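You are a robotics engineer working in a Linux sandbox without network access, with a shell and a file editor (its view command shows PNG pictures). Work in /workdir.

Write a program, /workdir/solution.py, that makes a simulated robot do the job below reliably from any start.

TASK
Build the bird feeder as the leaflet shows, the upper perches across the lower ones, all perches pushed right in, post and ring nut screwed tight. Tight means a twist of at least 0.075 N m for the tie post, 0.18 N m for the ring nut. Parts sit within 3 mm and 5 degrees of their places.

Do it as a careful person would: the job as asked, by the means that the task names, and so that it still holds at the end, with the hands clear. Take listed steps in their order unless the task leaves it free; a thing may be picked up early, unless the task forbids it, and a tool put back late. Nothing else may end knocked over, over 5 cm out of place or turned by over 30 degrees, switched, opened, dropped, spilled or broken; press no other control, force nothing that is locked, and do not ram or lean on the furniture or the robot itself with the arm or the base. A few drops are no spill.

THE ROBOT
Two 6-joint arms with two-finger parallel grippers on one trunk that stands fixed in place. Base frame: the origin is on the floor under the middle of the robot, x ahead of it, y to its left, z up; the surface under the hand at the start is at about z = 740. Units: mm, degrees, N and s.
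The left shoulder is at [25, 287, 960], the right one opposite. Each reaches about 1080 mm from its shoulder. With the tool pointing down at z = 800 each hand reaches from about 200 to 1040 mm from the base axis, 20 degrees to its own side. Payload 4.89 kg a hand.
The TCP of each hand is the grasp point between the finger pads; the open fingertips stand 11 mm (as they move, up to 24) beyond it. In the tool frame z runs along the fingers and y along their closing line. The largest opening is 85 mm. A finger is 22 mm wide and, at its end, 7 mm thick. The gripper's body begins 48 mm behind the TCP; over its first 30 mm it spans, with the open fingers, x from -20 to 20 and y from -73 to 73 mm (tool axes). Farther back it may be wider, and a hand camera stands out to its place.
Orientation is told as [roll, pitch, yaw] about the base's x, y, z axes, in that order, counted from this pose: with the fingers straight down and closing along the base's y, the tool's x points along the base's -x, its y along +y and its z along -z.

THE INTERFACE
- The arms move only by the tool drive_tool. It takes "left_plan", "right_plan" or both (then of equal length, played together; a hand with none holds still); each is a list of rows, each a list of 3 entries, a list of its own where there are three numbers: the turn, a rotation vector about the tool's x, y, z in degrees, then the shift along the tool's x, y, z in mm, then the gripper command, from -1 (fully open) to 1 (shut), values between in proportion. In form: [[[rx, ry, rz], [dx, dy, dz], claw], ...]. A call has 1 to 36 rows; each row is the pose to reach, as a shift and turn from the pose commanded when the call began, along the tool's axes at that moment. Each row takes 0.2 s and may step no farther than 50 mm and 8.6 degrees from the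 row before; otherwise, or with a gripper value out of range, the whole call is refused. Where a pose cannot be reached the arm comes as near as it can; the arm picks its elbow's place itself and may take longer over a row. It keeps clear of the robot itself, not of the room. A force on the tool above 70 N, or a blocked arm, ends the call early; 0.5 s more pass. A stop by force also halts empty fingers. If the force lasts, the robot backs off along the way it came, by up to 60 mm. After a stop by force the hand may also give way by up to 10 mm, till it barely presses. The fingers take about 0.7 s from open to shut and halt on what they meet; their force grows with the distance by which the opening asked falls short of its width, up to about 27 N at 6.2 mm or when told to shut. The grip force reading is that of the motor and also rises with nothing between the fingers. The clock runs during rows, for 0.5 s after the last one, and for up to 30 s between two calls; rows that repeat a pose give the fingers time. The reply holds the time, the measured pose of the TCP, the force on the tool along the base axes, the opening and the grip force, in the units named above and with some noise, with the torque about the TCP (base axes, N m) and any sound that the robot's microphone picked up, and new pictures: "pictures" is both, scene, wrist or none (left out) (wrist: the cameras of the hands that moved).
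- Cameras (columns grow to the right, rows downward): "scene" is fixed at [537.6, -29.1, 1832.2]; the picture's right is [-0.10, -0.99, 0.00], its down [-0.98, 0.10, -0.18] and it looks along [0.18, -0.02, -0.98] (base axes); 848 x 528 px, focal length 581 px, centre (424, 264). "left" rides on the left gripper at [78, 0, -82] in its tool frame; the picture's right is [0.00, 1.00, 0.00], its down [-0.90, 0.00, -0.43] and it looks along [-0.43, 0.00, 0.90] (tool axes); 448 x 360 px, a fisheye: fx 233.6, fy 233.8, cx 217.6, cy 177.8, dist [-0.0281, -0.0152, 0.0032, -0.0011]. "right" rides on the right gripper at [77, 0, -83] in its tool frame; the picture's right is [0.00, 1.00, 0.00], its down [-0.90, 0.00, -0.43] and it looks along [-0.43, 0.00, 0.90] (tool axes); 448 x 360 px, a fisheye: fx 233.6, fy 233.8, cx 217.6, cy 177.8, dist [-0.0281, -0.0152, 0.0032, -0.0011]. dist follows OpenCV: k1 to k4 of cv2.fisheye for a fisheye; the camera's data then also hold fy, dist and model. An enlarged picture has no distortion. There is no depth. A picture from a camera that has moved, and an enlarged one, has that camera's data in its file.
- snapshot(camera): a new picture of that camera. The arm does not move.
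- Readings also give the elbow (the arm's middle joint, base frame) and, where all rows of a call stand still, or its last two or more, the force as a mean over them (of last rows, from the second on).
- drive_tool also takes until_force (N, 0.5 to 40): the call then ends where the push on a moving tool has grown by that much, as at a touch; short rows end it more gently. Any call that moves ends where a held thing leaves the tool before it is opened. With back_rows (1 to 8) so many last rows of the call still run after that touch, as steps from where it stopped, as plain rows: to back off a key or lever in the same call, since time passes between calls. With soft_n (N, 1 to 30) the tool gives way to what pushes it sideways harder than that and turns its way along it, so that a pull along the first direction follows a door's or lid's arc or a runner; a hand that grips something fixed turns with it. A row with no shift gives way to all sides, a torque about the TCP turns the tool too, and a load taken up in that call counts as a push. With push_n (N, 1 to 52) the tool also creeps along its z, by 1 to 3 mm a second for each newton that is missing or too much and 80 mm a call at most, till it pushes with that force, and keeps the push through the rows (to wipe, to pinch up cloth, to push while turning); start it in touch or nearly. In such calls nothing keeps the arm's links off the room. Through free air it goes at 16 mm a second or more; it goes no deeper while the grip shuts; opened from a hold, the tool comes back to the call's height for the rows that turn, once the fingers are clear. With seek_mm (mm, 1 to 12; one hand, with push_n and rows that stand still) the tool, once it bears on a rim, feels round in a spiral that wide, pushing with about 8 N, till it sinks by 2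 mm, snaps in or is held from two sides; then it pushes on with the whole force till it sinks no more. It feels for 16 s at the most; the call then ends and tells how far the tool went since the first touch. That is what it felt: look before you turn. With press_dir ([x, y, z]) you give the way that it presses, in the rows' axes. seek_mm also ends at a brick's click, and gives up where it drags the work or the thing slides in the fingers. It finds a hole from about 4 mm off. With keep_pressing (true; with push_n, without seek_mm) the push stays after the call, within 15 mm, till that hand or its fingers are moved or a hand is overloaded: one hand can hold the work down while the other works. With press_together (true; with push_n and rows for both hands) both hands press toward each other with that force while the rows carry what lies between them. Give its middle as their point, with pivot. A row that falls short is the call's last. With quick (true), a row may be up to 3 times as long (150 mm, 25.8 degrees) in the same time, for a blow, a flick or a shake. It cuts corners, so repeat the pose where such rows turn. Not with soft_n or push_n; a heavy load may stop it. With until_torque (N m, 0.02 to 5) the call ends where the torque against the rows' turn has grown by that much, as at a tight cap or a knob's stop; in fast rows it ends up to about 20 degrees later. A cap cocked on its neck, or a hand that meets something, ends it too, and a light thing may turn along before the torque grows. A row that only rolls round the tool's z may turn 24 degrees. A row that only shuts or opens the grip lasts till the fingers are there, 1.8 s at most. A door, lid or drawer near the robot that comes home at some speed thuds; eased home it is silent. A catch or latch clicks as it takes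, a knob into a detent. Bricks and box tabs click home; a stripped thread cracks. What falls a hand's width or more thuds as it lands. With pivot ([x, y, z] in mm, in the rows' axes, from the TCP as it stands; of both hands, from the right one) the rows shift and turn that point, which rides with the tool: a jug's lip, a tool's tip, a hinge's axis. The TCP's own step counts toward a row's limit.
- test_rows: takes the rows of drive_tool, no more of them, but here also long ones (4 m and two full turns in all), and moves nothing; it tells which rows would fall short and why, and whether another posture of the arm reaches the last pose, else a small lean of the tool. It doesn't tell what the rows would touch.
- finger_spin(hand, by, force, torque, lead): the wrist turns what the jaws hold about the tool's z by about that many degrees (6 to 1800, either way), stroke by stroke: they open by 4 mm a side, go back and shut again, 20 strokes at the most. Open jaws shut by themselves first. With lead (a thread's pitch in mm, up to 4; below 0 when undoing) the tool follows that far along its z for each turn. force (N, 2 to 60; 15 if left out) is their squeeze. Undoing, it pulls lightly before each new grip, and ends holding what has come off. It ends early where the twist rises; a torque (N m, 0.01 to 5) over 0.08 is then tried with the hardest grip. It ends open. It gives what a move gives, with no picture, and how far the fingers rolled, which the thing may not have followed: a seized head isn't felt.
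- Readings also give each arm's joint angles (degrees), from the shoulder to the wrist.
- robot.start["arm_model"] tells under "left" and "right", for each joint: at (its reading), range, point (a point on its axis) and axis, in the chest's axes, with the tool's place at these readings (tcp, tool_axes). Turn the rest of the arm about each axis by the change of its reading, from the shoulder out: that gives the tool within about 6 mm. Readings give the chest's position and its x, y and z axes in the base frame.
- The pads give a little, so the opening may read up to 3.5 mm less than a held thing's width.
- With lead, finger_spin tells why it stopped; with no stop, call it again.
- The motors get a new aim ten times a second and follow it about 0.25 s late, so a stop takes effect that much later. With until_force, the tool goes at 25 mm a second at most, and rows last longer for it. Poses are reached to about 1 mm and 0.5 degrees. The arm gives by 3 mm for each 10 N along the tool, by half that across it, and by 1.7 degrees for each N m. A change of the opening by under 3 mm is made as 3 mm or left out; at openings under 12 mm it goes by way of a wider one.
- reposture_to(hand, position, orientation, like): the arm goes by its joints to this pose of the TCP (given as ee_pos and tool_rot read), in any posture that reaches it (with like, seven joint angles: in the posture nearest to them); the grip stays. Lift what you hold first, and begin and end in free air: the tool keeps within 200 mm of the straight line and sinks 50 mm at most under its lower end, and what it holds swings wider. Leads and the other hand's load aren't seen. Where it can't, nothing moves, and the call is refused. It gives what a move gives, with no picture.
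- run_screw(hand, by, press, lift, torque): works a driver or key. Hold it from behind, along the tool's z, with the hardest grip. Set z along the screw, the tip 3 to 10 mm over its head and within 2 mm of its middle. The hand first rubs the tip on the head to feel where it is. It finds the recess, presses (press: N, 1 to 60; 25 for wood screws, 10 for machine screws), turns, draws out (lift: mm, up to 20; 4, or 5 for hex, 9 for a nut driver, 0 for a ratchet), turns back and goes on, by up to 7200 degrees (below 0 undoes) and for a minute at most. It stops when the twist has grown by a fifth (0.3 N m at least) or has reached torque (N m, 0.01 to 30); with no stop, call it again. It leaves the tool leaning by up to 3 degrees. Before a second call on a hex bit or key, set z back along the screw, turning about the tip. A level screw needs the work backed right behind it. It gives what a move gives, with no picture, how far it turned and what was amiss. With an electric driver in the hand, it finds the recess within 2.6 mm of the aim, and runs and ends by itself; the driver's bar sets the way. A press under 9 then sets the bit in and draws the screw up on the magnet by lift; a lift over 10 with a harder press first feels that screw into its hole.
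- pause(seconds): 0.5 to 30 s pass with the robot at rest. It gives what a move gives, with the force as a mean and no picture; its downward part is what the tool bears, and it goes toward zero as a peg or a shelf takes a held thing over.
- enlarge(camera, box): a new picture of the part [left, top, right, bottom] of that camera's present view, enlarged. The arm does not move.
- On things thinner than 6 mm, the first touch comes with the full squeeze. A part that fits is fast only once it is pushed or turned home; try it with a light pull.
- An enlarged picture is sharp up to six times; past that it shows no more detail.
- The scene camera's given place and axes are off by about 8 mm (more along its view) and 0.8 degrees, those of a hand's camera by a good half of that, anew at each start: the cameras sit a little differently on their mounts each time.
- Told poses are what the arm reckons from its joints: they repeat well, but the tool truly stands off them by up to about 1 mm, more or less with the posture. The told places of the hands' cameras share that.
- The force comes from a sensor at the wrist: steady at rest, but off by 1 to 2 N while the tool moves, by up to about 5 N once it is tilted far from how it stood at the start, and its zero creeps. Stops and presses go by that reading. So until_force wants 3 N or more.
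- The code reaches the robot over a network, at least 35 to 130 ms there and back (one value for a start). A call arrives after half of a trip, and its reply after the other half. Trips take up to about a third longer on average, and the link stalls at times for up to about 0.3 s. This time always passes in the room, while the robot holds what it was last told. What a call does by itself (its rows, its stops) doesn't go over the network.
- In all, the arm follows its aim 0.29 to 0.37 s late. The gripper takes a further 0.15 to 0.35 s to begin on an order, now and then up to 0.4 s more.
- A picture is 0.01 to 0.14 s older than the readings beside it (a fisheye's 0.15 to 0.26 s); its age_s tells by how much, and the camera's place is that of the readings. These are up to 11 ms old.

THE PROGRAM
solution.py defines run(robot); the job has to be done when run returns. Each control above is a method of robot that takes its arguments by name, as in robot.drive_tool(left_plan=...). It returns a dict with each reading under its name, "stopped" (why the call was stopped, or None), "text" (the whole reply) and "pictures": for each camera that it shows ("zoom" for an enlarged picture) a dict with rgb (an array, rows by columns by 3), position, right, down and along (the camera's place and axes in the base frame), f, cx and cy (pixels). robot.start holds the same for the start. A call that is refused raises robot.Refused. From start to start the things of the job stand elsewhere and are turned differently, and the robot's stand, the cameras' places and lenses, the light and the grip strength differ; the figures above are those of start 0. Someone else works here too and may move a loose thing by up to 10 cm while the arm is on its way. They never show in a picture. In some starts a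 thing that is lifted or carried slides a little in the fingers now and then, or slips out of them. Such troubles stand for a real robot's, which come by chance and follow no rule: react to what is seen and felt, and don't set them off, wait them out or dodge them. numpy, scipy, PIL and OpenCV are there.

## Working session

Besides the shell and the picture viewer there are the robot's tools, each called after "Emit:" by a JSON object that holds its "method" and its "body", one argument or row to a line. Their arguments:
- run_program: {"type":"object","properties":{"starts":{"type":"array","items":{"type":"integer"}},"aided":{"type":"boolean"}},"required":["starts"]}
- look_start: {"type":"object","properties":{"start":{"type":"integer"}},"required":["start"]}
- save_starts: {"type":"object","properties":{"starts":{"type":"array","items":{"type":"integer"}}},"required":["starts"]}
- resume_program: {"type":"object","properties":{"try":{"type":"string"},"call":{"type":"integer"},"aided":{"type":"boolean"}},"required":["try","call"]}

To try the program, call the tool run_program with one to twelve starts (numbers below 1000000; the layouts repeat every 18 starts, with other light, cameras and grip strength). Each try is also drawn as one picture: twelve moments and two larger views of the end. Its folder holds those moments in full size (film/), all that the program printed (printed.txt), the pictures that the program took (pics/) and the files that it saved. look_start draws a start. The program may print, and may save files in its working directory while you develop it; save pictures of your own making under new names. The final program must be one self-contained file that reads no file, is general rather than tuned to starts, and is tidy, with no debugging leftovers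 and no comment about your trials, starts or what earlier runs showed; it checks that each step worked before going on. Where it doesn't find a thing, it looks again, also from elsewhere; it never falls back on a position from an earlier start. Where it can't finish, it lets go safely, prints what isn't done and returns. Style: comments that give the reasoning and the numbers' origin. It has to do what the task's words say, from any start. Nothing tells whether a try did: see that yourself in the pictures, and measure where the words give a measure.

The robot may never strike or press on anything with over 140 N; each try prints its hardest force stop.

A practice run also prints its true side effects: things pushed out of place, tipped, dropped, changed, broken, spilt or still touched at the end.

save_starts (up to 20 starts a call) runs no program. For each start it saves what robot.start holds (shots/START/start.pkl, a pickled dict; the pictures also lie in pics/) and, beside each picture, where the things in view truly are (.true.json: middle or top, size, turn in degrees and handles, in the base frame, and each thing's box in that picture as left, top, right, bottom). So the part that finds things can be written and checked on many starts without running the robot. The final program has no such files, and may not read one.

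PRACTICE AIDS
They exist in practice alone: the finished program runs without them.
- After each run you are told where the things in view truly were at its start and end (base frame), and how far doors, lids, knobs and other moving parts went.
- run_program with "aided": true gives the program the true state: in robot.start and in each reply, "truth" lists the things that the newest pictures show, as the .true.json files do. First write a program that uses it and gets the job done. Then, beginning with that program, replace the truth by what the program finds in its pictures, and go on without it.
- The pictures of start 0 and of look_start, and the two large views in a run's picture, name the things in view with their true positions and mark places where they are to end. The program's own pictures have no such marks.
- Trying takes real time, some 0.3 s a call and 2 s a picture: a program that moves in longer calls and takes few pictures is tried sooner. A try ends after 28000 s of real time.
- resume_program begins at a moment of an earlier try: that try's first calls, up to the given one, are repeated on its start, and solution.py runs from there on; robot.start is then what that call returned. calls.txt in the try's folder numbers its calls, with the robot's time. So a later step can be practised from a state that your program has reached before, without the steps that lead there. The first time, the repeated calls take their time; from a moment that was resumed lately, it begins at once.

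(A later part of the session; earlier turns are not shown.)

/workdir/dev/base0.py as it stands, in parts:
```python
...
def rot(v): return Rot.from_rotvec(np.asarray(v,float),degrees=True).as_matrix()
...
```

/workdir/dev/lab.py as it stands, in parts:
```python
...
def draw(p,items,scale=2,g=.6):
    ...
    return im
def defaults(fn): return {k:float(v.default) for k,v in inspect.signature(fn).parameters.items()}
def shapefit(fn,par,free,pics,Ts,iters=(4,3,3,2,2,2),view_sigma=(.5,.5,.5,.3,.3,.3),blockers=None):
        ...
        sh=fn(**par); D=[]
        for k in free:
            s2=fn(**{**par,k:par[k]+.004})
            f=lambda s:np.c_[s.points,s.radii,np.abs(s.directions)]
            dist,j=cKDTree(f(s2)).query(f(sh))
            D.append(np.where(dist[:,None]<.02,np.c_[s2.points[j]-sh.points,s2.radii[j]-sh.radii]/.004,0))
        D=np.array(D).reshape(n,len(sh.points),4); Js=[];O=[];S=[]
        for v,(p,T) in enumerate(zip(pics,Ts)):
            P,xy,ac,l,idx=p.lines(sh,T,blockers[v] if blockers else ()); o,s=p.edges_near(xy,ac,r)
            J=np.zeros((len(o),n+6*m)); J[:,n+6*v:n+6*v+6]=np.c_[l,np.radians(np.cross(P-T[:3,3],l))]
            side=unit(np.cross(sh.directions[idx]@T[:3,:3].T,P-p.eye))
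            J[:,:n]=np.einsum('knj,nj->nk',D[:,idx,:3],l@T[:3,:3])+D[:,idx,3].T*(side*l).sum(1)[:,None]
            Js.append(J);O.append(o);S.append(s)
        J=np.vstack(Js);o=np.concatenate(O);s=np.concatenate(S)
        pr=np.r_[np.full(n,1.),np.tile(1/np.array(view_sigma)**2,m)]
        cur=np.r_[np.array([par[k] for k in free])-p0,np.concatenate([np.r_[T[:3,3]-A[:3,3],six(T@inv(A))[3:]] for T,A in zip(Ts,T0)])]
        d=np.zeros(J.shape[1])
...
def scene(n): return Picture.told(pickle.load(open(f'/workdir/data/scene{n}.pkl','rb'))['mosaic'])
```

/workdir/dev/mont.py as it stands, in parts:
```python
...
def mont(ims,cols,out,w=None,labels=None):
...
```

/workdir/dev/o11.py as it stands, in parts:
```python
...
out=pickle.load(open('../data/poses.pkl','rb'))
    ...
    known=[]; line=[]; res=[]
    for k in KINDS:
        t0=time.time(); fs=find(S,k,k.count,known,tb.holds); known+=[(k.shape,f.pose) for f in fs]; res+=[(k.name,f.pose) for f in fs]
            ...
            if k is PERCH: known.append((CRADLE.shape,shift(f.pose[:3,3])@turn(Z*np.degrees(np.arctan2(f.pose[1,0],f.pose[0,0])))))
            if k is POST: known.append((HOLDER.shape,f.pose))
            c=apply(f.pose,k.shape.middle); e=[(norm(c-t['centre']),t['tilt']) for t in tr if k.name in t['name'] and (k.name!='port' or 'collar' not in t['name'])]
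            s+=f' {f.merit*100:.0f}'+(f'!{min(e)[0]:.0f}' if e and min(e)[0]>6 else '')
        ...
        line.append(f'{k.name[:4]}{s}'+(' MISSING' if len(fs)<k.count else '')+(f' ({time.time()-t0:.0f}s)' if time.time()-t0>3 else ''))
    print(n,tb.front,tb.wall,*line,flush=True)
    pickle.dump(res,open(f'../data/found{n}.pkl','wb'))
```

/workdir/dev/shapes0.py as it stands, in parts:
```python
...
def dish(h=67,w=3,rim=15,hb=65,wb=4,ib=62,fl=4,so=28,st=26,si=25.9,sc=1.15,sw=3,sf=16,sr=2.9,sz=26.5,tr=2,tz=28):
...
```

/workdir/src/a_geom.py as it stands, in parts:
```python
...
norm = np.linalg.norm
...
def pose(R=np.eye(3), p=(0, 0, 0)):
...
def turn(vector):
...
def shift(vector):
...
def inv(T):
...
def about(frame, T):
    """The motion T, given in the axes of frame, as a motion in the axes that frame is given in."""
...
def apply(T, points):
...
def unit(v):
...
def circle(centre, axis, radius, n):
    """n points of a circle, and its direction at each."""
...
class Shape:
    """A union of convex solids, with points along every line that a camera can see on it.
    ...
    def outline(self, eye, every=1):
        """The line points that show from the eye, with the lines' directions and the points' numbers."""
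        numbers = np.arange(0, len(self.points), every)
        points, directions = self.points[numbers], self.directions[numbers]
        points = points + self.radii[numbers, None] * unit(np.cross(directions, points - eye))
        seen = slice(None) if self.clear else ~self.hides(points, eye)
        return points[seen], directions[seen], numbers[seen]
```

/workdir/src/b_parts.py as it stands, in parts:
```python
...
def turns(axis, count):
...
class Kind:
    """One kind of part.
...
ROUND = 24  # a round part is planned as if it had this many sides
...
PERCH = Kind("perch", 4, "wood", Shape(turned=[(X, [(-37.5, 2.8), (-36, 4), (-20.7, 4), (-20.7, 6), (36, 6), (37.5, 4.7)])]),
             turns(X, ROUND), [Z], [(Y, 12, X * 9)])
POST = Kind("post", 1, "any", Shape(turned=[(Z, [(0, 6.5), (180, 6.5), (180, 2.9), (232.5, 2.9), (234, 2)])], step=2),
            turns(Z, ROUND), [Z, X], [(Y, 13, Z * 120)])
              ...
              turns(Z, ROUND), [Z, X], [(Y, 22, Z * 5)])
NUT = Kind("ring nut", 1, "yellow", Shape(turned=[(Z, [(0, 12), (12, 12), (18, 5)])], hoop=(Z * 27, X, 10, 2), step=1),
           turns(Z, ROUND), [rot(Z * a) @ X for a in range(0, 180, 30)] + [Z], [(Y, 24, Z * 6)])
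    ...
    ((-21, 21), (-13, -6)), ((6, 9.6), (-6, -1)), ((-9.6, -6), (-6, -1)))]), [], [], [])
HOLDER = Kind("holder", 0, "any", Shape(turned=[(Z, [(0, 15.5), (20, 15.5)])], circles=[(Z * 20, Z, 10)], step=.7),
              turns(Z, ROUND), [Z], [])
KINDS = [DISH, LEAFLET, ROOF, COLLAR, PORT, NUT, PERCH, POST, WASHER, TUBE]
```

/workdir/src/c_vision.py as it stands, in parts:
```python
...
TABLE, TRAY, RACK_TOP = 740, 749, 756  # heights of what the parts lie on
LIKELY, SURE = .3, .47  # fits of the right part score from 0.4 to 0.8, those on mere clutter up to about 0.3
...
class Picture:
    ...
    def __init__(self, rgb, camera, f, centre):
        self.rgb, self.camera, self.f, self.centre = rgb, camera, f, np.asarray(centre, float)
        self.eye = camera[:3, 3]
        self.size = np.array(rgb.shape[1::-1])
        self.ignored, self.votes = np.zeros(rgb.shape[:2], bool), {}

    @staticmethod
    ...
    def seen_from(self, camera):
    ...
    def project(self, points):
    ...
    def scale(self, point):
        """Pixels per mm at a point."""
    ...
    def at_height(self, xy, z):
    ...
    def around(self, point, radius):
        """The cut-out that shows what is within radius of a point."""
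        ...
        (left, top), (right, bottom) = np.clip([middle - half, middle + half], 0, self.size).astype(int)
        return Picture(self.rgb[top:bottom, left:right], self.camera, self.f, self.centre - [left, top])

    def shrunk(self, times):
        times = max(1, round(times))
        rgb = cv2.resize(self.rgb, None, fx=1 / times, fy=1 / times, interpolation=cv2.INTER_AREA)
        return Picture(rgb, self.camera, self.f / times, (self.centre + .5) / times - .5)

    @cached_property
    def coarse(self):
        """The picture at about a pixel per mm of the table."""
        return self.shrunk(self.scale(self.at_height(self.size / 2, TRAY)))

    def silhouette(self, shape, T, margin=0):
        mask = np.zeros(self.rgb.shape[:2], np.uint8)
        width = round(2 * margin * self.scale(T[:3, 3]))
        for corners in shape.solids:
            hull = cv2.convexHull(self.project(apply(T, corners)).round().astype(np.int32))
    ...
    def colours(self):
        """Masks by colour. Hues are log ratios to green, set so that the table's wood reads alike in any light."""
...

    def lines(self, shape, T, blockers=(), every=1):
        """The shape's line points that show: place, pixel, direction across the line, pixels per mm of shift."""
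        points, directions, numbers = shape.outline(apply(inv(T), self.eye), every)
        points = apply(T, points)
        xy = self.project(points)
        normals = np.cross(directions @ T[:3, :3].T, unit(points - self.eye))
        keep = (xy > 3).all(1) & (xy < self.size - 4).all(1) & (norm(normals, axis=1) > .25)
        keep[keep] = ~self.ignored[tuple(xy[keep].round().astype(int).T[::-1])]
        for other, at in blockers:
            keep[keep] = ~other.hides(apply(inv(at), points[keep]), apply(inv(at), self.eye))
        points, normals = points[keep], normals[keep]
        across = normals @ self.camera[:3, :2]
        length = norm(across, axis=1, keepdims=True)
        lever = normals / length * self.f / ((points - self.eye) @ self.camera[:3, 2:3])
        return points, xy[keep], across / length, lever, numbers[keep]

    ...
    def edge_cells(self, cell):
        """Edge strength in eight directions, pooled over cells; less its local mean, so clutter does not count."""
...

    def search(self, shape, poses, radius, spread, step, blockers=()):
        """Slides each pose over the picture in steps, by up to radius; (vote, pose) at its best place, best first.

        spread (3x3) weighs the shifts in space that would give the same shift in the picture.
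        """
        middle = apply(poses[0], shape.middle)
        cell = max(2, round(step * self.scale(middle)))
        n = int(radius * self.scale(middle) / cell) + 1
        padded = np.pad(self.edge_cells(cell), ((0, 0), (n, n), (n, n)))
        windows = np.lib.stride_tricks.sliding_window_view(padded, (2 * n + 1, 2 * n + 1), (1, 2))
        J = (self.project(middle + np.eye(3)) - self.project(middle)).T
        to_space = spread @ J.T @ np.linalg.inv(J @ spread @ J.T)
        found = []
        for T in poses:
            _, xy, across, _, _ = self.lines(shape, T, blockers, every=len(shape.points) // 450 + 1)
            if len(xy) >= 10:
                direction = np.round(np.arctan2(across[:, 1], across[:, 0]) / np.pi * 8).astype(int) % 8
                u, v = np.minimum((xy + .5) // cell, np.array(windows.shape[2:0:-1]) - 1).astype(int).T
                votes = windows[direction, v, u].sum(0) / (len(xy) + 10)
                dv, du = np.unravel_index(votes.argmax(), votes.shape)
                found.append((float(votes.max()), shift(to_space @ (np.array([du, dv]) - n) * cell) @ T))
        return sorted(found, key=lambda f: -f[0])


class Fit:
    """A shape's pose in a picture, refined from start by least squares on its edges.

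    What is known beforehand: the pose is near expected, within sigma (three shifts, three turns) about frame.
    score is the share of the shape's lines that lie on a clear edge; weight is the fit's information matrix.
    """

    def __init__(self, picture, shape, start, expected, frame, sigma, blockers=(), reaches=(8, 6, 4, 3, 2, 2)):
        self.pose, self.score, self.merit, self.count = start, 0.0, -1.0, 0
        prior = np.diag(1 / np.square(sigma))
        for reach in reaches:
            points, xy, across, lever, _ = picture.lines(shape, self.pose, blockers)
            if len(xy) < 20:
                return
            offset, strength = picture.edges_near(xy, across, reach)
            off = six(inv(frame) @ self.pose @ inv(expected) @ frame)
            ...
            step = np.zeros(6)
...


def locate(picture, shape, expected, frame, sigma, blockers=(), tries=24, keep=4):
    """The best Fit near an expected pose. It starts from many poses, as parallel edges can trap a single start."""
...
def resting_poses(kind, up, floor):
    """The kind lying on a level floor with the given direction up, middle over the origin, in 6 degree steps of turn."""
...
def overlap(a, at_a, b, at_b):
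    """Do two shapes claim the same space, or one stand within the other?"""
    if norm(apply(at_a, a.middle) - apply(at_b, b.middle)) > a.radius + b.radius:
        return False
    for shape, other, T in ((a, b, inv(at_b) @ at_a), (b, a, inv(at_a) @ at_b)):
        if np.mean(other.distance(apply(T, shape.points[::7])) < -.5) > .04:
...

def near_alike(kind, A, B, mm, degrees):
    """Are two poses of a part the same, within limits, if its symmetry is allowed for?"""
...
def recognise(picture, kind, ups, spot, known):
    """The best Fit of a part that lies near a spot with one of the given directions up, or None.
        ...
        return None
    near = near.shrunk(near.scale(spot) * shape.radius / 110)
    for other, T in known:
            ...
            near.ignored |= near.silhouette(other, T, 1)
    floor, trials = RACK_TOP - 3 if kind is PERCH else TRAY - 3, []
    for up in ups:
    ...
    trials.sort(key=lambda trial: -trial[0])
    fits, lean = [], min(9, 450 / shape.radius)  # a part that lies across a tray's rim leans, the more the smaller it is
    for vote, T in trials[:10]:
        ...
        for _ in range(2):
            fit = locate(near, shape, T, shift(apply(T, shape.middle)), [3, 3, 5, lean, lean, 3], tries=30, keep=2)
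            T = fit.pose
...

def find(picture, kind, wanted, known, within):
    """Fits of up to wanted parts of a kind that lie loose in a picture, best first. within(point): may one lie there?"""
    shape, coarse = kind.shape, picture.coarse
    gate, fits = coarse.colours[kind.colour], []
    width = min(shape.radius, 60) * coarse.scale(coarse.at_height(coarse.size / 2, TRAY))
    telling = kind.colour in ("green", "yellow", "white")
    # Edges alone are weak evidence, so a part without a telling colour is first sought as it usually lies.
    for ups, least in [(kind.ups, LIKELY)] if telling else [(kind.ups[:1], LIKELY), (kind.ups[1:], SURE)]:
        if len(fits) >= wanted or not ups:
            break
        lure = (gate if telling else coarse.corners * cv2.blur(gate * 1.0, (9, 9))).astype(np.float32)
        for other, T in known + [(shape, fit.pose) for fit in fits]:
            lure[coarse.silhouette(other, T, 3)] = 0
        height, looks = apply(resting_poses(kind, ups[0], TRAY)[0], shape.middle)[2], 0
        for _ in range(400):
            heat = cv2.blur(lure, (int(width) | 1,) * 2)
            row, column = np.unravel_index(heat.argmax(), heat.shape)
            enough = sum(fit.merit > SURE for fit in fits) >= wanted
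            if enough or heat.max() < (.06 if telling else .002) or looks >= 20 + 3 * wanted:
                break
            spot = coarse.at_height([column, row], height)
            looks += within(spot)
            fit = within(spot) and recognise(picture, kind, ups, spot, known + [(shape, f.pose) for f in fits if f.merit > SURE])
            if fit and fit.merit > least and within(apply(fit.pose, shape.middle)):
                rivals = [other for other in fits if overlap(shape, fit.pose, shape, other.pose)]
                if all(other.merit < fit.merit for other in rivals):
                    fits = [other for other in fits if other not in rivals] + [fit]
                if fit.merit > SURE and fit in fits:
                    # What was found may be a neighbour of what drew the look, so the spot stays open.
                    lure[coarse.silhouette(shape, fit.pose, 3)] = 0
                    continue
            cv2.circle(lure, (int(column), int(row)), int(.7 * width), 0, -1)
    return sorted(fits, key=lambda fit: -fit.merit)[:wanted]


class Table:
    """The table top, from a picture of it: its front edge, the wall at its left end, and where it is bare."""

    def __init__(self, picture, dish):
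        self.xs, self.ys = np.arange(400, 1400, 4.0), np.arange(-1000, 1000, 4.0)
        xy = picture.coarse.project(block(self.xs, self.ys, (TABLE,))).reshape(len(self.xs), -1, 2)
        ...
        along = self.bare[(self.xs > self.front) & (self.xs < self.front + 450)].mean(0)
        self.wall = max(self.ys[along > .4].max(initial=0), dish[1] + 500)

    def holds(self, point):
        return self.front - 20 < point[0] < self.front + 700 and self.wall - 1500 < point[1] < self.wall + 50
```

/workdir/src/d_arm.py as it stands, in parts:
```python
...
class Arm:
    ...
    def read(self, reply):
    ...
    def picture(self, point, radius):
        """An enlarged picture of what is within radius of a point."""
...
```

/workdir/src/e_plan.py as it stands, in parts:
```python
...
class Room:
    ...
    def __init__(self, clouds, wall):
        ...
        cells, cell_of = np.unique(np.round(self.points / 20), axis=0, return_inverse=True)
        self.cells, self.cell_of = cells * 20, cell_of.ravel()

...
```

View /workdir/pics/m.png

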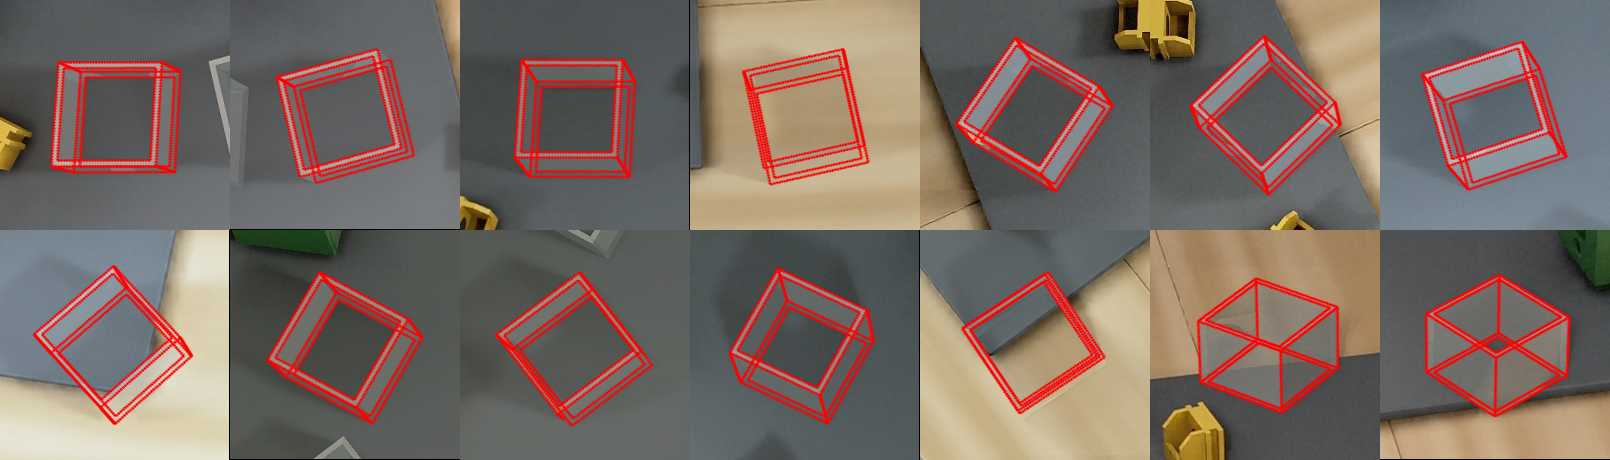

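```bash
cd /workdir; python3 - <<'E'
p='src/c_vision.py'; s=open(p).read()
def cut(a,b,new=''):
    global s
    i=s.index(a); j=s.index(b,i); s=s[:i]+new+s[j:]
cut("    @cached_property\n    def corners","    def lines(")
s=s.replace("""        self.ignored, self.votes = np.zeros(rgb.shape[:2], bool), {}
""","""        self.cells = {}
""").replace("self.votes","self.cells")
s=s.replace("""        keep[keep] = ~self.ignored[tuple(xy[keep].round().astype(int).T[::-1])]
""","")
s=s.replace("""    @cached_property
    def slopes""","""    def without(self, known):
        \"\"\"The picture with the edges of known things, given as (shape, pose), wiped out.\"\"\"
        copy, free = self.seen_from(self.camera), np.ones(self.rgb.shape[:2], bool)
        for shape, T in known:
            if not shape.clear:
                free &= ~self.silhouette(shape, T, 1)
        gx, gy, grain = self.slopes
        copy.slopes = gx * free[..., None], gy * free[..., None], grain
        return copy

    @cached_property
    def slopes""")
cut("    def search(","class Fit:",'''    def votes(self, shape, poses, cell, n, blockers=()):
        """For each pose, how well its lines meet edges when it is slid by up to n cells each way."""
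        padded = np.pad(self.edge_cells(cell), ((0, 0), (n, n), (n, n)))
        windows = np.lib.stride_tricks.sliding_window_view(padded, (2 * n + 1, 2 * n + 1), (1, 2))
        for T in poses:
            _, xy, across, _ = self.lines(shape, T, blockers, every=len(shape.points) // 450 + 1)
            direction = np.round(np.arctan2(across[:, 1], across[:, 0]) / np.pi * 8).astype(int) % 8
            u, v = np.minimum((xy + .5) // cell, np.array(windows.shape[2:0:-1]) - 1).astype(int).T
            yield windows[direction, v, u].sum(0) / (len(xy) + 10)

    def search(self, shape, poses, radius, spread, step, blockers=()):
        """Slides each pose over the picture in steps, by up to radius; (vote, pose) at its best place, best first.

        spread (3x3) weighs the shifts in space that would give the same shift in the picture.
        """
        middle = apply(poses[0], shape.middle)
        cell = max(2, round(step * self.scale(middle)))
        n = int(radius * self.scale(middle) / cell) + 1
        J = (self.project(middle + np.eye(3)) - self.project(middle)).T
        to_space = spread @ J.T @ np.linalg.inv(J @ spread @ J.T)
        found = []
        for T, votes in zip(poses, self.votes(shape, poses, cell, n, blockers)):
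            dv, du = np.unravel_index(votes.argmax(), votes.shape)
            found.append((float(votes.max()), shift(to_space @ (np.array([du, dv]) - n) * cell) @ T))
        return sorted(found, key=lambda f: -f[0])

    def likeness(self, shape, poses, height, within):
        """For each pixel, the best vote for one of the poses (with their middle at that height) lying there."""
        cell, n = 2 if shape.radius < 30 else 3, 22  # the perspective is taken to be the same over a tile of n cells each way
        rows, columns = self.edge_cells(cell).shape[1:]
        tiles = list(itertools.product(range(n, rows + n, 2 * n + 1), range(n, columns + n, 2 * n + 1)))
        spots = [self.at_height(np.array([u, v]) * cell, height) for v, u in tiles]
        trials = [(tile, shift(spot * [1, 1, 0]) @ T) for tile, spot in zip(tiles, spots) if within(spot, 70) for T in poses]
        best = np.zeros((rows + 2 * n + 1, columns + 2 * n + 1), np.float32)
        for ((v, u), _), votes in zip(trials, self.votes(shape, [T for _, T in trials], cell, n)):
            tile = best[v - n:v + n + 1, u - n:u + n + 1]
            np.maximum(tile, votes, out=tile)
        return cv2.resize(best, None, fx=cell, fy=cell)[:self.size[1], :self.size[0]]


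''')
s=s.replace("points, xy, across, lever, _ = picture.lines","points, xy, across, lever = picture.lines")
s=s.replace("across / length, lever, numbers[keep]","across / length, lever").replace("points, directions, numbers = shape.outline","points, directions = shape.outline")
cut("    near = near.shrunk(near.scale(spot) * shape.radius / 110)","    floor, trials","""    known = [(other, T) for other, T in known if norm(apply(T, other.middle) - spot) < other.radius + 2 * shape.radius + 150]
    near = near.shrunk(near.scale(spot) * shape.radius / 110).without(known)
    blockers = [(other, T) for other, T in known if other.radius > 40 and not other.clear]
""")
s=s.replace("[3, 3, 5, lean, lean, 3], tries=30","[3, 3, 5, lean, lean, 3], blockers, tries=30")
cut("def find(","class Table",'''def find(picture, kind, wanted, known, within):
    """Fits of up to wanted parts of a kind that lie loose in a picture, best first.

    within(point, margin) tells whether a part may lie at a point.
    """
    shape, coarse, fits = kind.shape, picture.coarse, []
    width = int(min(shape.radius, 60) * coarse.scale(coarse.at_height(coarse.size / 2, TRAY))) | 1
    telling = kind.colour in ("green", "yellow", "white")
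    # Edges alone are weak evidence, so a part without a telling colour is first sought as it usually lies.
    for ups, least in [(kind.ups, LIKELY)] if telling else [(kind.ups[:1], LIKELY), (kind.ups[1:], SURE)]:
        if len(fits) >= wanted or not ups:
            break
        poses = [T for up in ups for T in resting_poses(kind, up, TRAY)]
        height, looks = apply(poses[0], shape.middle)[2], 0
        if telling:
            lure = coarse.colours[kind.colour].astype(np.float32)
        else:
            lure = coarse.without(known).likeness(shape, poses[::1 + len(poses) // 20], height, within)
        for other, T in known:
            lure[coarse.silhouette(other, T, 3 * telling)] = 0
        for _ in range(400):
            heat = cv2.blur(lure, (width, width)) if telling else lure
            row, column = np.unravel_index(heat.argmax(), heat.shape)
            sure = [(shape, fit.pose) for fit in fits if fit.merit > SURE]
            if len(sure) >= wanted or heat.max() < .04 or looks >= 12 + 3 * wanted:
                break
            spot = coarse.at_height([column, row], height)
            looks += within(spot, 20)
            fit = within(spot, 20) and recognise(picture, kind, ups, spot, known + sure)
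            if fit and fit.merit > least and within(apply(fit.pose, shape.middle), 10):
                rivals = [other for other in fits if overlap(shape, fit.pose, shape, other.pose)]
                if all(other.merit < fit.merit for other in rivals):
                    fits = [other for other in fits if other not in rivals] + [fit]
                if fit.merit > SURE and fit in fits:
                    # What was found may be a neighbour of what drew the look, so the spot stays open.
                    lure[coarse.silhouette(shape, fit.pose, 3)] = 0
                    continue
            cv2.circle(lure, (int(column), int(row)), int(.7 * width), 0, -1)
    return sorted(fits, key=lambda fit: -fit.merit)[:wanted]


''')
cut("        self.wall = max(","zzz" if 0 else "self.wall + 50")
s=s.replace("self.wall + 50","""        self.wall = max(self.ys[along > .4].max(initial=0), dish[1] + 450)
        self.end = min(self.ys[along > .4].min(initial=0), dish[1] - 450)

    def holds(self, point, margin):
        return bool(self.front - margin < point[0] < self.front + 650 + margin and self.end - margin < point[1] < self.wall + margin)""")
open(p,'w').write(s)
p='src/a_geom.py'; s=open(p).read()
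s=s.replace('''with the lines' directions and the points' numbers."""
        numbers = np.arange(0, len(self.points), every)
        points, directions = self.points[numbers], self.directions[numbers]
        points = points + self.radii[numbers, None]''','''with the lines' directions."""
        points, directions = self.points[::every], self.directions[::every]
        points = points + self.radii[::every, None]''').replace("directions[seen], numbers[seen]","directions[seen]")
open(p,'w').write(s)
p='src/b_parts.py'; s=open(p).read()
i=s.index('HOLDER = Kind'); j=s.index('KINDS =')
s=s[:i]+'''HOLDER = Kind("holder", 1, "any", Shape(turned=[(Z, [(0, 15.5), (20, 15.5), (20, 6.5), (80, 6.5)])], circles=[(Z * 20, Z, 10)]),
              turns(Z, ROUND), [Z], [])
'''+s[j:]
open(p,'w').write(s)
E
cd dev
# keep the numbered outline for the offline shape fit
python3 - <<'E'
p='lab.py'; s=open(p).read()
s=s.replace("def defaults(fn)","""def lines5(p,shape,T,blockers=()):
    eye=apply(inv(T),p.eye); P,xy,ac,l=p.lines(shape,T,blockers)
    allp=apply(T,shape.points+shape.radii[:,None]*unit(np.cross(shape.directions,shape.points-eye)))
    return P,xy,ac,l,cKDTree(allp).query(P)[1]
def defaults(fn)""").replace("P,xy,ac,l,idx=p.lines(sh,T,","P,xy,ac,l,idx=lines5(p,sh,T,")
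open(p,'w').write(s)
s=open('o11.py').read()
s=s.replace("for k in KINDS:","for k in [HOLDER if k is POST else k for k in KINDS]:").replace("            if k is POST: known.append((HOLDER.shape,f.pose))\n","            if k is HOLDER: known.append((POST.shape,f.pose)); k=POST\n").replace("tb.wall,","tb.wall,tb.end,")
open('o11.py','w').write(s)
E
export OMP_NUM_THREADS=1; (python3 o11.py 0 1 2 3 4 5 6 7 8 > /tmp/a.txt 2>&1 &  python3 o11.py 9 10 11 12 13 14 15 16 17 > /tmp/b.txt 2>&1; wait); cat /tmp/a.txt /tmp/b.txt
```

```text
0 576.0 628.0 -644.0 dish 58 leaf 53 roof 56 coll 59 56 port 72!6 71!9T84/90 69 54 (3s) ring 51 perc 67 64 63 63 post 57 wash 65 tube 71 71
1 616.0 680.0 -612.0 dish 53 leaf 72 (3s) roof 40 coll 46 46 (6s) port 61 55 54 53 (4s) ring 47 perc 66 63 62 62 post 51 wash 48 tube 48 48
2 576.0 628.0 -636.0 dish 49 leaf 67 (3s) roof 60 coll 49 48 port 67 63 59 54 (4s) ring 61 perc 68 66 66 65 post 52 wash 66 tube 64 64
3 572.0 676.0 -600.0 dish 45 (4s) leaf 59 roof 60 coll 54 52 (5s) port 65 57 56 54 (4s) ring 42 (15s) perc 62 61 61 60 post 59 wash 64 tube 60 60
4 572.0 688.0 -596.0 dish 44 (6s) leaf 66 (5s) roof 57 coll 58 46 (7s) port 66 65 65 62 (5s) ring 32 perc 65 63 62 62 post 54 wash 61 tube 67 67
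5 576.0 628.0 -632.0 dish 50 leaf 61 roof 67 coll 47 46 (5s) port 71 64 63 56 (5s) ring 48 perc 70 70 69 68 post 53 wash 59 tube 53 53
6 624.0 532.0 -744.0 dish 51 leaf 53 roof 60 coll 56 55 port 65 64 62 60 (5s) ring 47 perc 64 63 63 60 post 61 wash 66 tube 63 63
7 628.0 584.0 -672.0 dish 54 leaf 55 roof 55 coll 56 49 port 63 59 57 53 (5s) ring 52 perc 69 66 66 66 post 60 wash 67 tube 65 65
8 572.0 584.0 -692.0 dish 49 leaf 67 (3s) roof 51 coll 47 46 (4s) port 64 62 60 59 (4s) ring 33 perc 69 68 67 67 post 58 wash 65 tube 61 61
9 676.0 624.0 -644.0 dish 51 leaf 69 (4s) roof 58 coll 57 54 port 73 61 61 58 (5s) ring 32 perc 65 65 64 64 post 49 wash 63 tube 67 67
10 620.0 508.0 -740.0 dish 52 leaf 48 roof 58!6 coll 49 46 (8s) port 71 68 63 60 ring 47 perc 65 62 62 61 post 55 wash 66 tube 60 60
11 628.0 632.0 -648.0 dish 48 leaf 54 roof 60 coll 65 61 port 81 62 61 57!7 (5s) ring 56 perc 70 69 66 66 post 60 wash 61 tube 74 74
12 568.0 724.0 -512.0 dish 52 leaf 49 (3s) roof 53 coll 51 49 port 67 62 62 50 (4s) ring 53 perc 66 66 65 64 post 56 wash 57 tube 54 54
13 576.0 632.0 -608.0 dish 50 leaf 50 roof 61 coll 64 59 port 73 66 64 60 (7s) ring 55 perc 73 73 70 70 post 59 wash 71 tube 73 73
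14 676.0 732.0 -548.0 dish 52 leaf 58 roof 66 coll 48 45 (3s) port 64 63 61 57 (6s) ring 56 perc 71 71 70 69 post 57 wash 62 tube 64 64
15 576.0 684.0 -600.0 dish 47 (5s) leaf 67 roof 59 coll 56 47 port 65 62 58 58 (5s) ring 51 perc 72 72 71 70 post 54 wash 67 tube 62 62
16 576.0 680.0 -544.0 dish 47 leaf 53 roof 58 coll 51 46 (3s) port 76!6 65 64 43T64/23 (12s) ring 56 perc 72 70 70 70 post 54 wash 57 tube 57 57
17 572.0 524.0 -688.0 dish 41!9 (5s) leaf 49 roof 42 (3s) coll 50 42!9 (4s) port 60!10 56 54 39!7 (10s) ring 48 perc 69 67 65 63 post 43 wash 59 tube 53 50
```

```bash
cd /workdir; python3 - <<'E'
p='src/c_vision.py'; s=open(p).read()
s=s.replace("""    if norm(apply(at_a, a.middle) - apply(at_b, b.middle)) > a.radius + b.radius:
        return False
""","""    apart = norm(apply(at_a, a.middle) - apply(at_b, b.middle))
    if apart > a.radius + b.radius:
        return False
    if a is b and apart < .9 * np.ptp(a.corners, axis=0).min():
        return True
""").replace("min(9, 450 / shape.radius)","min(14, 400 / shape.radius)").replace("[3, 3, 5, lean, lean, 3], blockers, tries=30, keep=2","[3, 3, 5, lean, lean, 4], blockers, tries=40, keep=3")
open(p,'w').write(s)
E
cd dev; cat > t4.py <<'E'
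from lab import *
out=pickle.load(open('../data/poses.pkl','rb')); K={k.name:k for k in KINDS}
ims=[];lab=[]
for n,nm in [(4,'ring nut'),(8,'ring nut'),(9,'ring nut'),(3,'ring nut'),(0,'ring nut'),(16,'port'),(17,'port'),(9,'port')]:
    cam,things=out[n]; S=scene(n).seen_from(cam); k=K[nm]
    F=pickle.load(open(f'../data/found{n}.pkl','rb')); T=[T for m,T in F if m==nm][-1]
    if n==9 and nm=='port': T=pose(p=[798,110,755])
    c=apply(T,k.shape.middle); t0=time.time(); f=recognise(S,k,k.ups,c,[])
    print(n,round(f.score,2),round(f.merit,2),f.pose[2],round(time.time()-t0,1))
    p=S.around(c,32); ims.append(draw(p,[(k.shape,f.pose)],380/p.size.max()))
mont(ims,4,'../pics/m.png')
E
python3 t4.py
```

```text
4 0.49 0.32 [  1.     0.04   0.   756.46] 1.3
8 0.45 0.34 [  0.92   0.22  -0.32 765.23] 1.4
9 0.51 0.32 [  0.99   0.1    0.01 756.35] 1.2
3 0.47 0.42 [  1.     0.02   0.02 756.63] 1.3
0 0.58 0.52 [  0.99  -0.14  -0.03 758.1 ] 1.2
16 0.44 0.44 [ -0.89   0.08   0.44 759.05] 1.3
17 0.49 0.49 [  0.12  -0.15   0.98 761.66] 1.5
9 0.58 0.58 [ -0.13   0.99   0.   758.3 ] 1.6
```

View /workdir/pics/m.png

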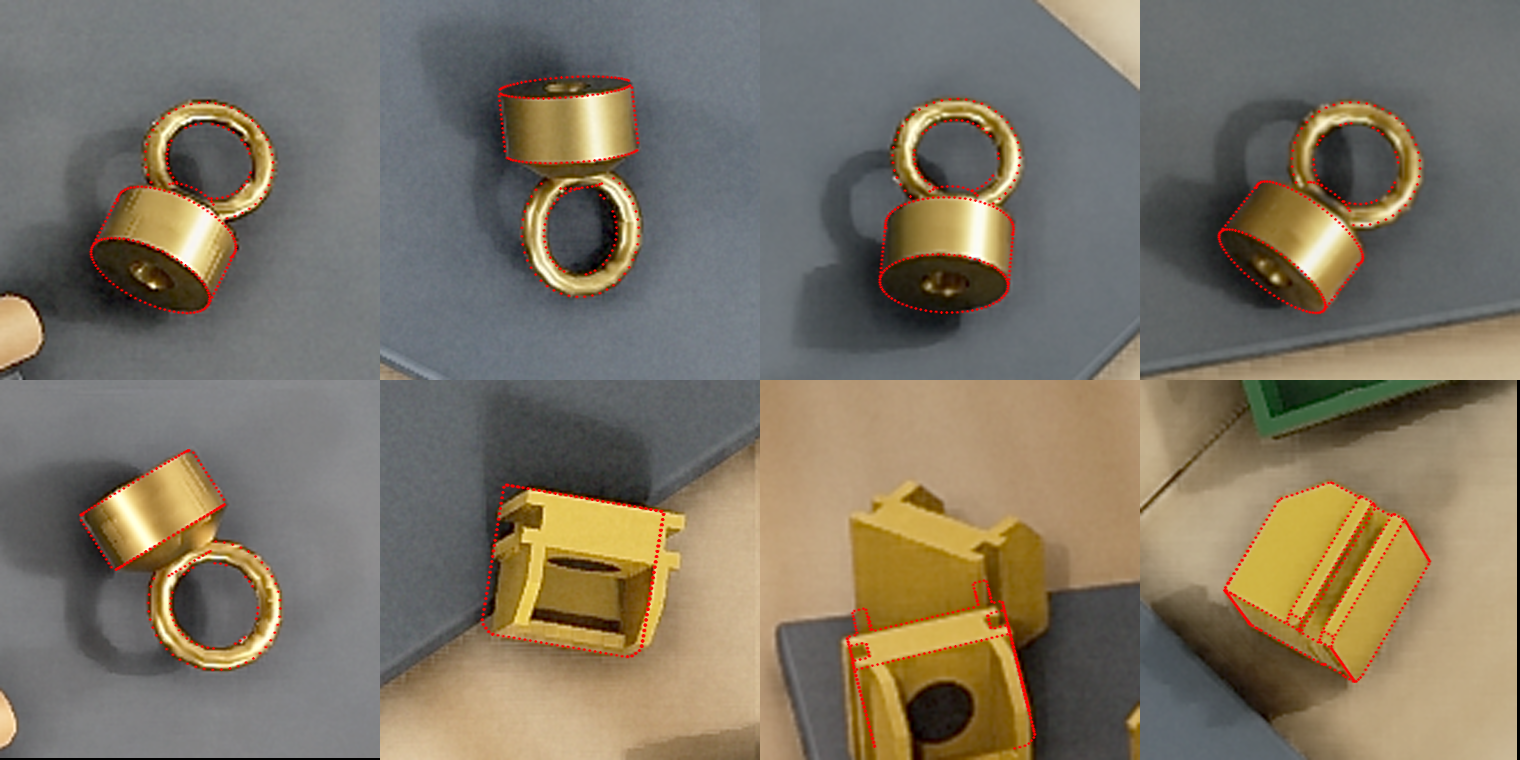

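```bash
cd /workdir; python3 - <<'E'
p='src/c_vision.py'; s=open(p).read()
def cut(a,b,new=''):
    global s
    i=s.index(a); j=s.index(b,i); s=s[:i]+new+s[j:]
cut("    floor, trials = RACK_TOP","def find(",'''    floor = (RACK_TOP if kind is PERCH else TRAY) - 3
    # A part that lies across a tray's rim leans, the more the smaller it is.
    lean, fits = min(22, 600 / shape.radius), []
    for leans in ([Z * 0], [rot(Z * a) @ X * lean for a in range(0, 360, 60)]):
        trials = []
        for up in ups:
            poses = [shift(spot * [1, 1, 0]) @ T for T in resting_poses(kind, up, floor)[::1 + len(leans) // 6]]
            poses = [about(shift(apply(T, shape.middle)), turn(way)) @ T for T in poses for way in leans]
            found, taken = near.search(shape, poses, shape.radius, np.diag([1, 1, 1e-4]), shape.radius / 25), []
            for vote, T in found[:10]:
                if vote > .75 * found[0][0] and not any(near_alike(kind, T, other, 8, 14) for _, other in taken):
                    taken.append((vote, T))
            trials += taken[:3]
        trials.sort(key=lambda trial: -trial[0])
        for vote, T in trials[:10]:
            if vote < .6 * trials[0][0]:
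                break
            for _ in range(2):
                fit = locate(near, shape, T, shift(apply(T, shape.middle)), [3, 3, 5, .4 * lean, .4 * lean, 3], blockers, 30, 2)
                T = fit.pose
                if fit.score < .2:
                    break
            if fit.count and not any(overlap(shape, T, *other) for other in known):
                shown = fit.count / len(shape.outline(apply(inv(T), near.eye))[0])
                coloured = picture.coarse.colours[kind.colour][picture.coarse.silhouette(shape, T)]
                # A plain side of a part fits many things, so a view with few lines counts for less.
                plain = min(fit.count / (.2 * len(shape.points)), 1) ** .4
                fit.merit = fit.score * min(shown / .6, 1) * plain - max(0, .25 - coloured.sum() / (len(coloured) + 1))
                fits.append(fit)
        if not .25 < max((fit.merit for fit in fits), default=0) < SURE or shape.radius > 100:
            break
    return max(fits, key=lambda fit: fit.merit, default=None)


''')
open(p,'w').write(s)
p='src/b_parts.py'; s=open(p).read()
s=s.replace("hoop=(Z * 27, X, 10, 2), step=1),","circles=[(Z * 0, Z, 3.2)],\n                                           hoop=(Z * 27, X, 10, 2), step=1),")
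open(p,'w').write(s)
E
cd dev; python3 t4.py; python3 -c "
from lab import *
for k in KINDS: print(k.name,[round(len(k.shape.outline(np.array(e)*1000.)[0])/len(k.shape.points),2) for e in [(.1,.2,1),(1,.1,.2),(-1,.1,.2),(.1,1,.2),(.1,.2,-1)]])"
```

```text
4 0.46 0.46 [ -1.     0.03   0.   757.38] 2.6
8 0.46 0.46 [  0.92   0.21  -0.32 762.02] 2.7
9 0.5 0.46 [  1.     0.08   0.01 755.78] 2.4
3 0.46 0.46 [ -1.     0.05   0.01 758.65] 2.7
0 0.59 0.59 [  0.99  -0.13  -0.05 760.76] 1.1
16 0.43 0.43 [ -0.9    0.08   0.44 759.77] 2.1
17 0.47 0.47 [  0.12   0.15  -0.98 758.57] 1.4
9 0.58 0.58 [ -0.13   0.99   0.   758.32] 1.2
dish [0.66, 0.59, 0.59, 0.59, 0.28]
leaflet [0.75, 0.65, 0.65, 0.6, 0.75]
roof [0.64, 0.6, 0.6, 0.6, 0.52]
collar [0.62, 0.54, 0.54, 0.42, 0.57]
port [0.68, 0.61, 0.32, 0.55, 0.52]
ring nut [0.69, 0.62, 0.62, 0.62, 0.55]
perch [0.76, 0.66, 0.8, 0.76, 0.76]
post [0.94, 0.94, 0.94, 0.94, 0.76]
washer [0.84, 0.84, 0.84, 0.84, 0.68]
tube [1.0, 1.0, 1.0, 1.0, 1.0]
```

```bash
cd /workdir; sed -i 's/(.2 \* len(shape.points)), 1) \*\* .4/(.55 * len(shape.points)), 1) ** .5/' src/c_vision.py; cd dev; python3 t4.py; cat > t5.py <<'E'
from lab import *
out=pickle.load(open('../data/poses.pkl','rb'))
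cam,things=out[16]; S=scene(16).seen_from(cam)
T=[T for nm,T in things if nm=='port' and T[2,2]<.95][0]
f=locate(S.around(T[:3,3],60),PORT.shape,T,shift(T[:3,3]),[3,3,3,5,5,5]); print(f.score,f.pose[2])
E
python3 t5.py
export OMP_NUM_THREADS=1; (python3 o11.py 0 1 2 3 4 5 6 7 8 > /tmp/a.txt 2>&1 &  python3 o11.py 9 10 11 12 13 14 15 16 17 > /tmp/b.txt 2>&1; wait); cat /tmp/a.txt /tmp/b.txt | cut -d' ' -f1,5-
```

```text
4 0.46 0.46 [ -1.     0.03   0.   757.38] 2.5
8 0.46 0.46 [  0.92   0.21  -0.32 762.02] 2.6
9 0.5 0.46 [  1.     0.08   0.01 755.78] 2.4
3 0.46 0.46 [ -1.     0.05   0.01 758.65] 2.7
0 0.59 0.59 [  0.99  -0.13  -0.05 760.76] 1.2
16 0.61 0.33 [ -0.44  -0.26   0.86 763.49] 2.1
17 0.57 0.42 [ -0.53  -0.14   0.84 757.88] 2.6
9 0.52 0.52 [  0.16  -0.98  -0.15 759.8 ] 1.2
0.6488871731792062 [ -0.43  -0.09   0.9  759.68]
0 dish 58 leaf 52 roof 56 coll 59 56 port 68!6 68 59 44!11T96/0 (22s) ring 59 perc 67 64 63 63 post 57 wash 65 tube 71 67
1 dish 53 leaf 72 (3s) roof 40 (4s) coll 44 42 (19s) port 54 53 51 49 (5s) ring 47 perc 66 63 62 62 post 51 wash 48 tube 48 47 (8s)
2 dish 49 leaf 67 roof 60 coll 49 47 port 65 50 47 43 (13s) ring 63 perc 68 66 66 65 post 52 wash 66 tube 64 61
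3 dish 45 (5s) leaf 59 roof 60 coll 54 51 (7s) port 63 56 54 54 (4s) ring 46 (26s) perc 62 61 61 60 post 59 wash 64 tube 60 40!489 (12s)
4 dish 45 (6s) leaf 66 (4s) roof 57 coll 57 46 (13s) port 65 64 63 62 (5s) ring 45 (3s) perc 65 63 62 62 post 54 wash 61 tube 67 64
5 dish 50 leaf 62 roof 67 coll 45 45 (17s) port 71 61 61 56 (4s) ring 49 perc 70 70 69 68 post 50 wash 59 tube 53 47
6 dish 51 leaf 52 roof 60 coll 53 53 port 65 62 60 59 (4s) ring 57 perc 64 63 63 60 post 61 wash 66 tube 63 56
7 dish 54 leaf 56 roof 55 coll 54 47 port 63 57 55 41!7T101/0 (13s) ring 51 perc 69 66 66 66 post 60 wash 67 tube 65 53
8 dish 49 leaf 66 roof 51 coll 47 35 (12s) port 64 60 59 59 (3s) ring 46 perc 69 68 67 67 post 58 wash 65 tube 61 55
9 dish 51 leaf 69 (3s) roof 58 coll 54 53 port 71 52!6T99/90 49 46T168/0 (9s) ring 45 (6s) perc 65 65 64 64 post 49 wash 63 tube 67 55!8T8/0
10 dish 52 leaf 43 (3s) roof 58!6 coll 49 45 (17s) port 68 63 63 60 (3s) ring 48 perc 65 62 62 61 (4s) post 55 wash 66 tube 60 MISSING (22s)
11 dish 48 leaf 50 roof 60 coll 62 59 (7s) port 77 62 61 48!10T83/0 (5s) ring 56 perc 70 69 66 66 post 60 wash 61 tube 74 66
12 dish 52 leaf 49 roof 53 coll 48 47 (10s) port 63 62 57 47 (8s) ring 49 perc 66 66 65 64 post 56 wash 57 tube 54 52
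13 dish 50 leaf 51 roof 61 coll 64 59 (3s) port 71 66 64 60 (6s) ring 55 perc 74 74 70 70 post 59 wash 71 tube 73 60
14 dish 52 leaf 57 roof 66 coll 45 43 (11s) port 64 61 60 57 (6s) ring 54 perc 71 71 70 69 post 57 wash 62 tube 64 42 (5s)
15 dish 47 (6s) leaf 67 roof 59 coll 54 46 (8s) port 62 61 58 55 (5s) ring 50 perc 72 71 71 70 post 53 wash 67 tube 62 53T18/10
16 dish 47 leaf 53 roof 58 coll 50 46 (11s) port 76!6 64 61 45T105/23 (17s) ring 54 perc 72 71 71 70 post 54 wash 57 tube 57 51
17 dish 42 (7s) leaf 71 roof 41!7 (5s) coll 46 36!8 (9s) port 56 54 49!10 35!502T56/0 (14s) ring 34 (7s) perc 69 67 65 63 (3s) post 43 wash 58 tube 53 50
```

```bash
cd /workdir/dev; cat > t5.py <<'E'
from lab import *
out=pickle.load(open('../data/poses.pkl','rb'))
for n in (16,0,7):
  cam,things=out[n]; S=scene(n).seen_from(cam)
  for nm,T in things:
    if nm=='port':
        f=locate(S.around(T[:3,3],60),PORT.shape,T,shift(T[:3,3]),[3,3,3,5,5,5]); print(n,round(f.score,2),f.count,len(PORT.shape.outline(apply(inv(f.pose),S.eye))[0]),len(PORT.shape.points),S.coarse.colours['yellow'][S.coarse.silhouette(PORT.shape,f.pose)].mean())
E
python3 t5.py
```

```text
16 0.64 600 600 936 0.9083969465648855
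16 0.65 317 807 936 0.9683257918552036
16 0.65 456 456 936 0.9158061953931692
16 0.76 657 657 936 0.8543335761107065
0 0.69 497 497 936 0.8119911176905995
0 0.64 269 528 936 0.7463369963369964
0 0.71 462 462 936 0.8830882352941176
7 0.58 449 449 936 0.9291784702549575
7 0.57 597 601 936 0.8584825234441603
7 0.57 275 492 936 0.8559241706161137
7 0.62 610 612 936 0.8799328295549959
```

```bash
cd /workdir; python3 - <<'E'
p='src/c_vision.py'; s=open(p).read()
s=s.replace("shown = fit.count / len(shape.outline(apply(inv(T), near.eye))[0])","shown = fit.count / (len(near.lines(shape, T)[0]) + 1)")
s=s.replace("plain = min(fit.count / (.55 * len(shape.points)), 1) ** .5","plain = min(len(shape.outline(apply(inv(T), near.eye))[0]) / (.5 * len(shape.points)), 1) ** .6")
open(p,'w').write(s)
E
cd dev; export OMP_NUM_THREADS=1; (python3 o11.py 0 1 2 3 4 5 6 7 8 > /tmp/a.txt 2>&1 &  python3 o11.py 9 10 11 12 13 14 15 16 17 > /tmp/b.txt 2>&1; wait); cat /tmp/a.txt /tmp/b.txt | cut -d' ' -f1,9-
```

```text
0 roof 56 coll 59 56 port 72!6 69 64 60 ring 59 perc 67 64 63 63 post 57 wash 65 tube 71 67
1 roof 40 (4s) coll 46 44 (15s) port 54 53 53 53 (4s) ring 47 perc 66 63 62 62 post 51 wash 48 tube 48 47 (6s)
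2 roof 60 coll 49 48 port 74 72 67 65 (4s) ring 63 perc 68 66 66 65 post 52 wash 66 tube 64 61
3 59 roof 60 coll 54 52 (7s) port 65 60T160/0 57 56 (3s) ring 46 (24s) perc 62 61 61 60 post 59 wash 64 tube 60 40!489 (12s)
4 66 (4s) roof 57 coll 58 46 (12s) port 66 65 65 62 (5s) ring 45 (3s) perc 65 63 62 62 post 54 wash 61 tube 67 64
5 roof 67 coll 47 45 (17s) port 71 64 63 56 (4s) ring 49 perc 70 70 69 68 post 53 wash 59 tube 53 47
6 roof 60 coll 56 55 port 65 62 62 60 (5s) ring 57 perc 64 63 63 60 post 61 wash 66 tube 63 56
7 roof 55 coll 56 49 port 63 58 57 57 (4s) ring 52 perc 69 66 66 66 post 60 wash 67 tube 65 53
8 (3s) roof 51 coll 47 37 (14s) port 64 62 60 59 (4s) ring 46 perc 69 68 67 67 post 58 wash 65 tube 61 55
9 roof 58 coll 57 54 port 75 73 71 52!6T99/90 (4s) ring 45 (4s) perc 65 65 64 64 post 49 wash 63 tube 67 55!8T8/0
10 roof 58!6 coll 49 46 (15s) port 71 66 63 60 ring 48 perc 65 62 62 61 post 55 wash 66 tube 60 MISSING (18s)
11 roof 60 coll 65 61 port 80 71!7 62 61 (4s) ring 56 perc 70 69 66 66 post 60 wash 61 tube 74 66
12 roof 53 coll 50 49 port 65 62 60 48 ring 49 perc 66 66 65 64 post 56 wash 57 tube 54 52
13 roof 61 coll 64 59 port 73 66 64 60 (5s) ring 55 perc 74 74 70 70 post 59 wash 71 tube 73 60
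14 roof 66 coll 47 45 (5s) port 67!7T161/0 64 63 57 (6s) ring 56 perc 71 71 70 69 post 57 wash 62 tube 64 42 (5s)
15 67 roof 59 coll 56 47 port 63 62 58 58 (5s) ring 51 perc 72 71 71 70 post 53 wash 67 tube 62 53T18/10
16 roof 58 coll 51 46 (11s) port 76!6 64 64 61T31/23 (7s) ring 56 perc 72 71 71 70 post 54 wash 57 tube 57 51
17 71 roof 41!7 (6s) coll 48 40!8 (6s) port 56 54 52!10 42!502T56/0 (16s) ring 34 (7s) perc 69 67 65 63 (3s) post 43 wash 59 tube 53 50
```

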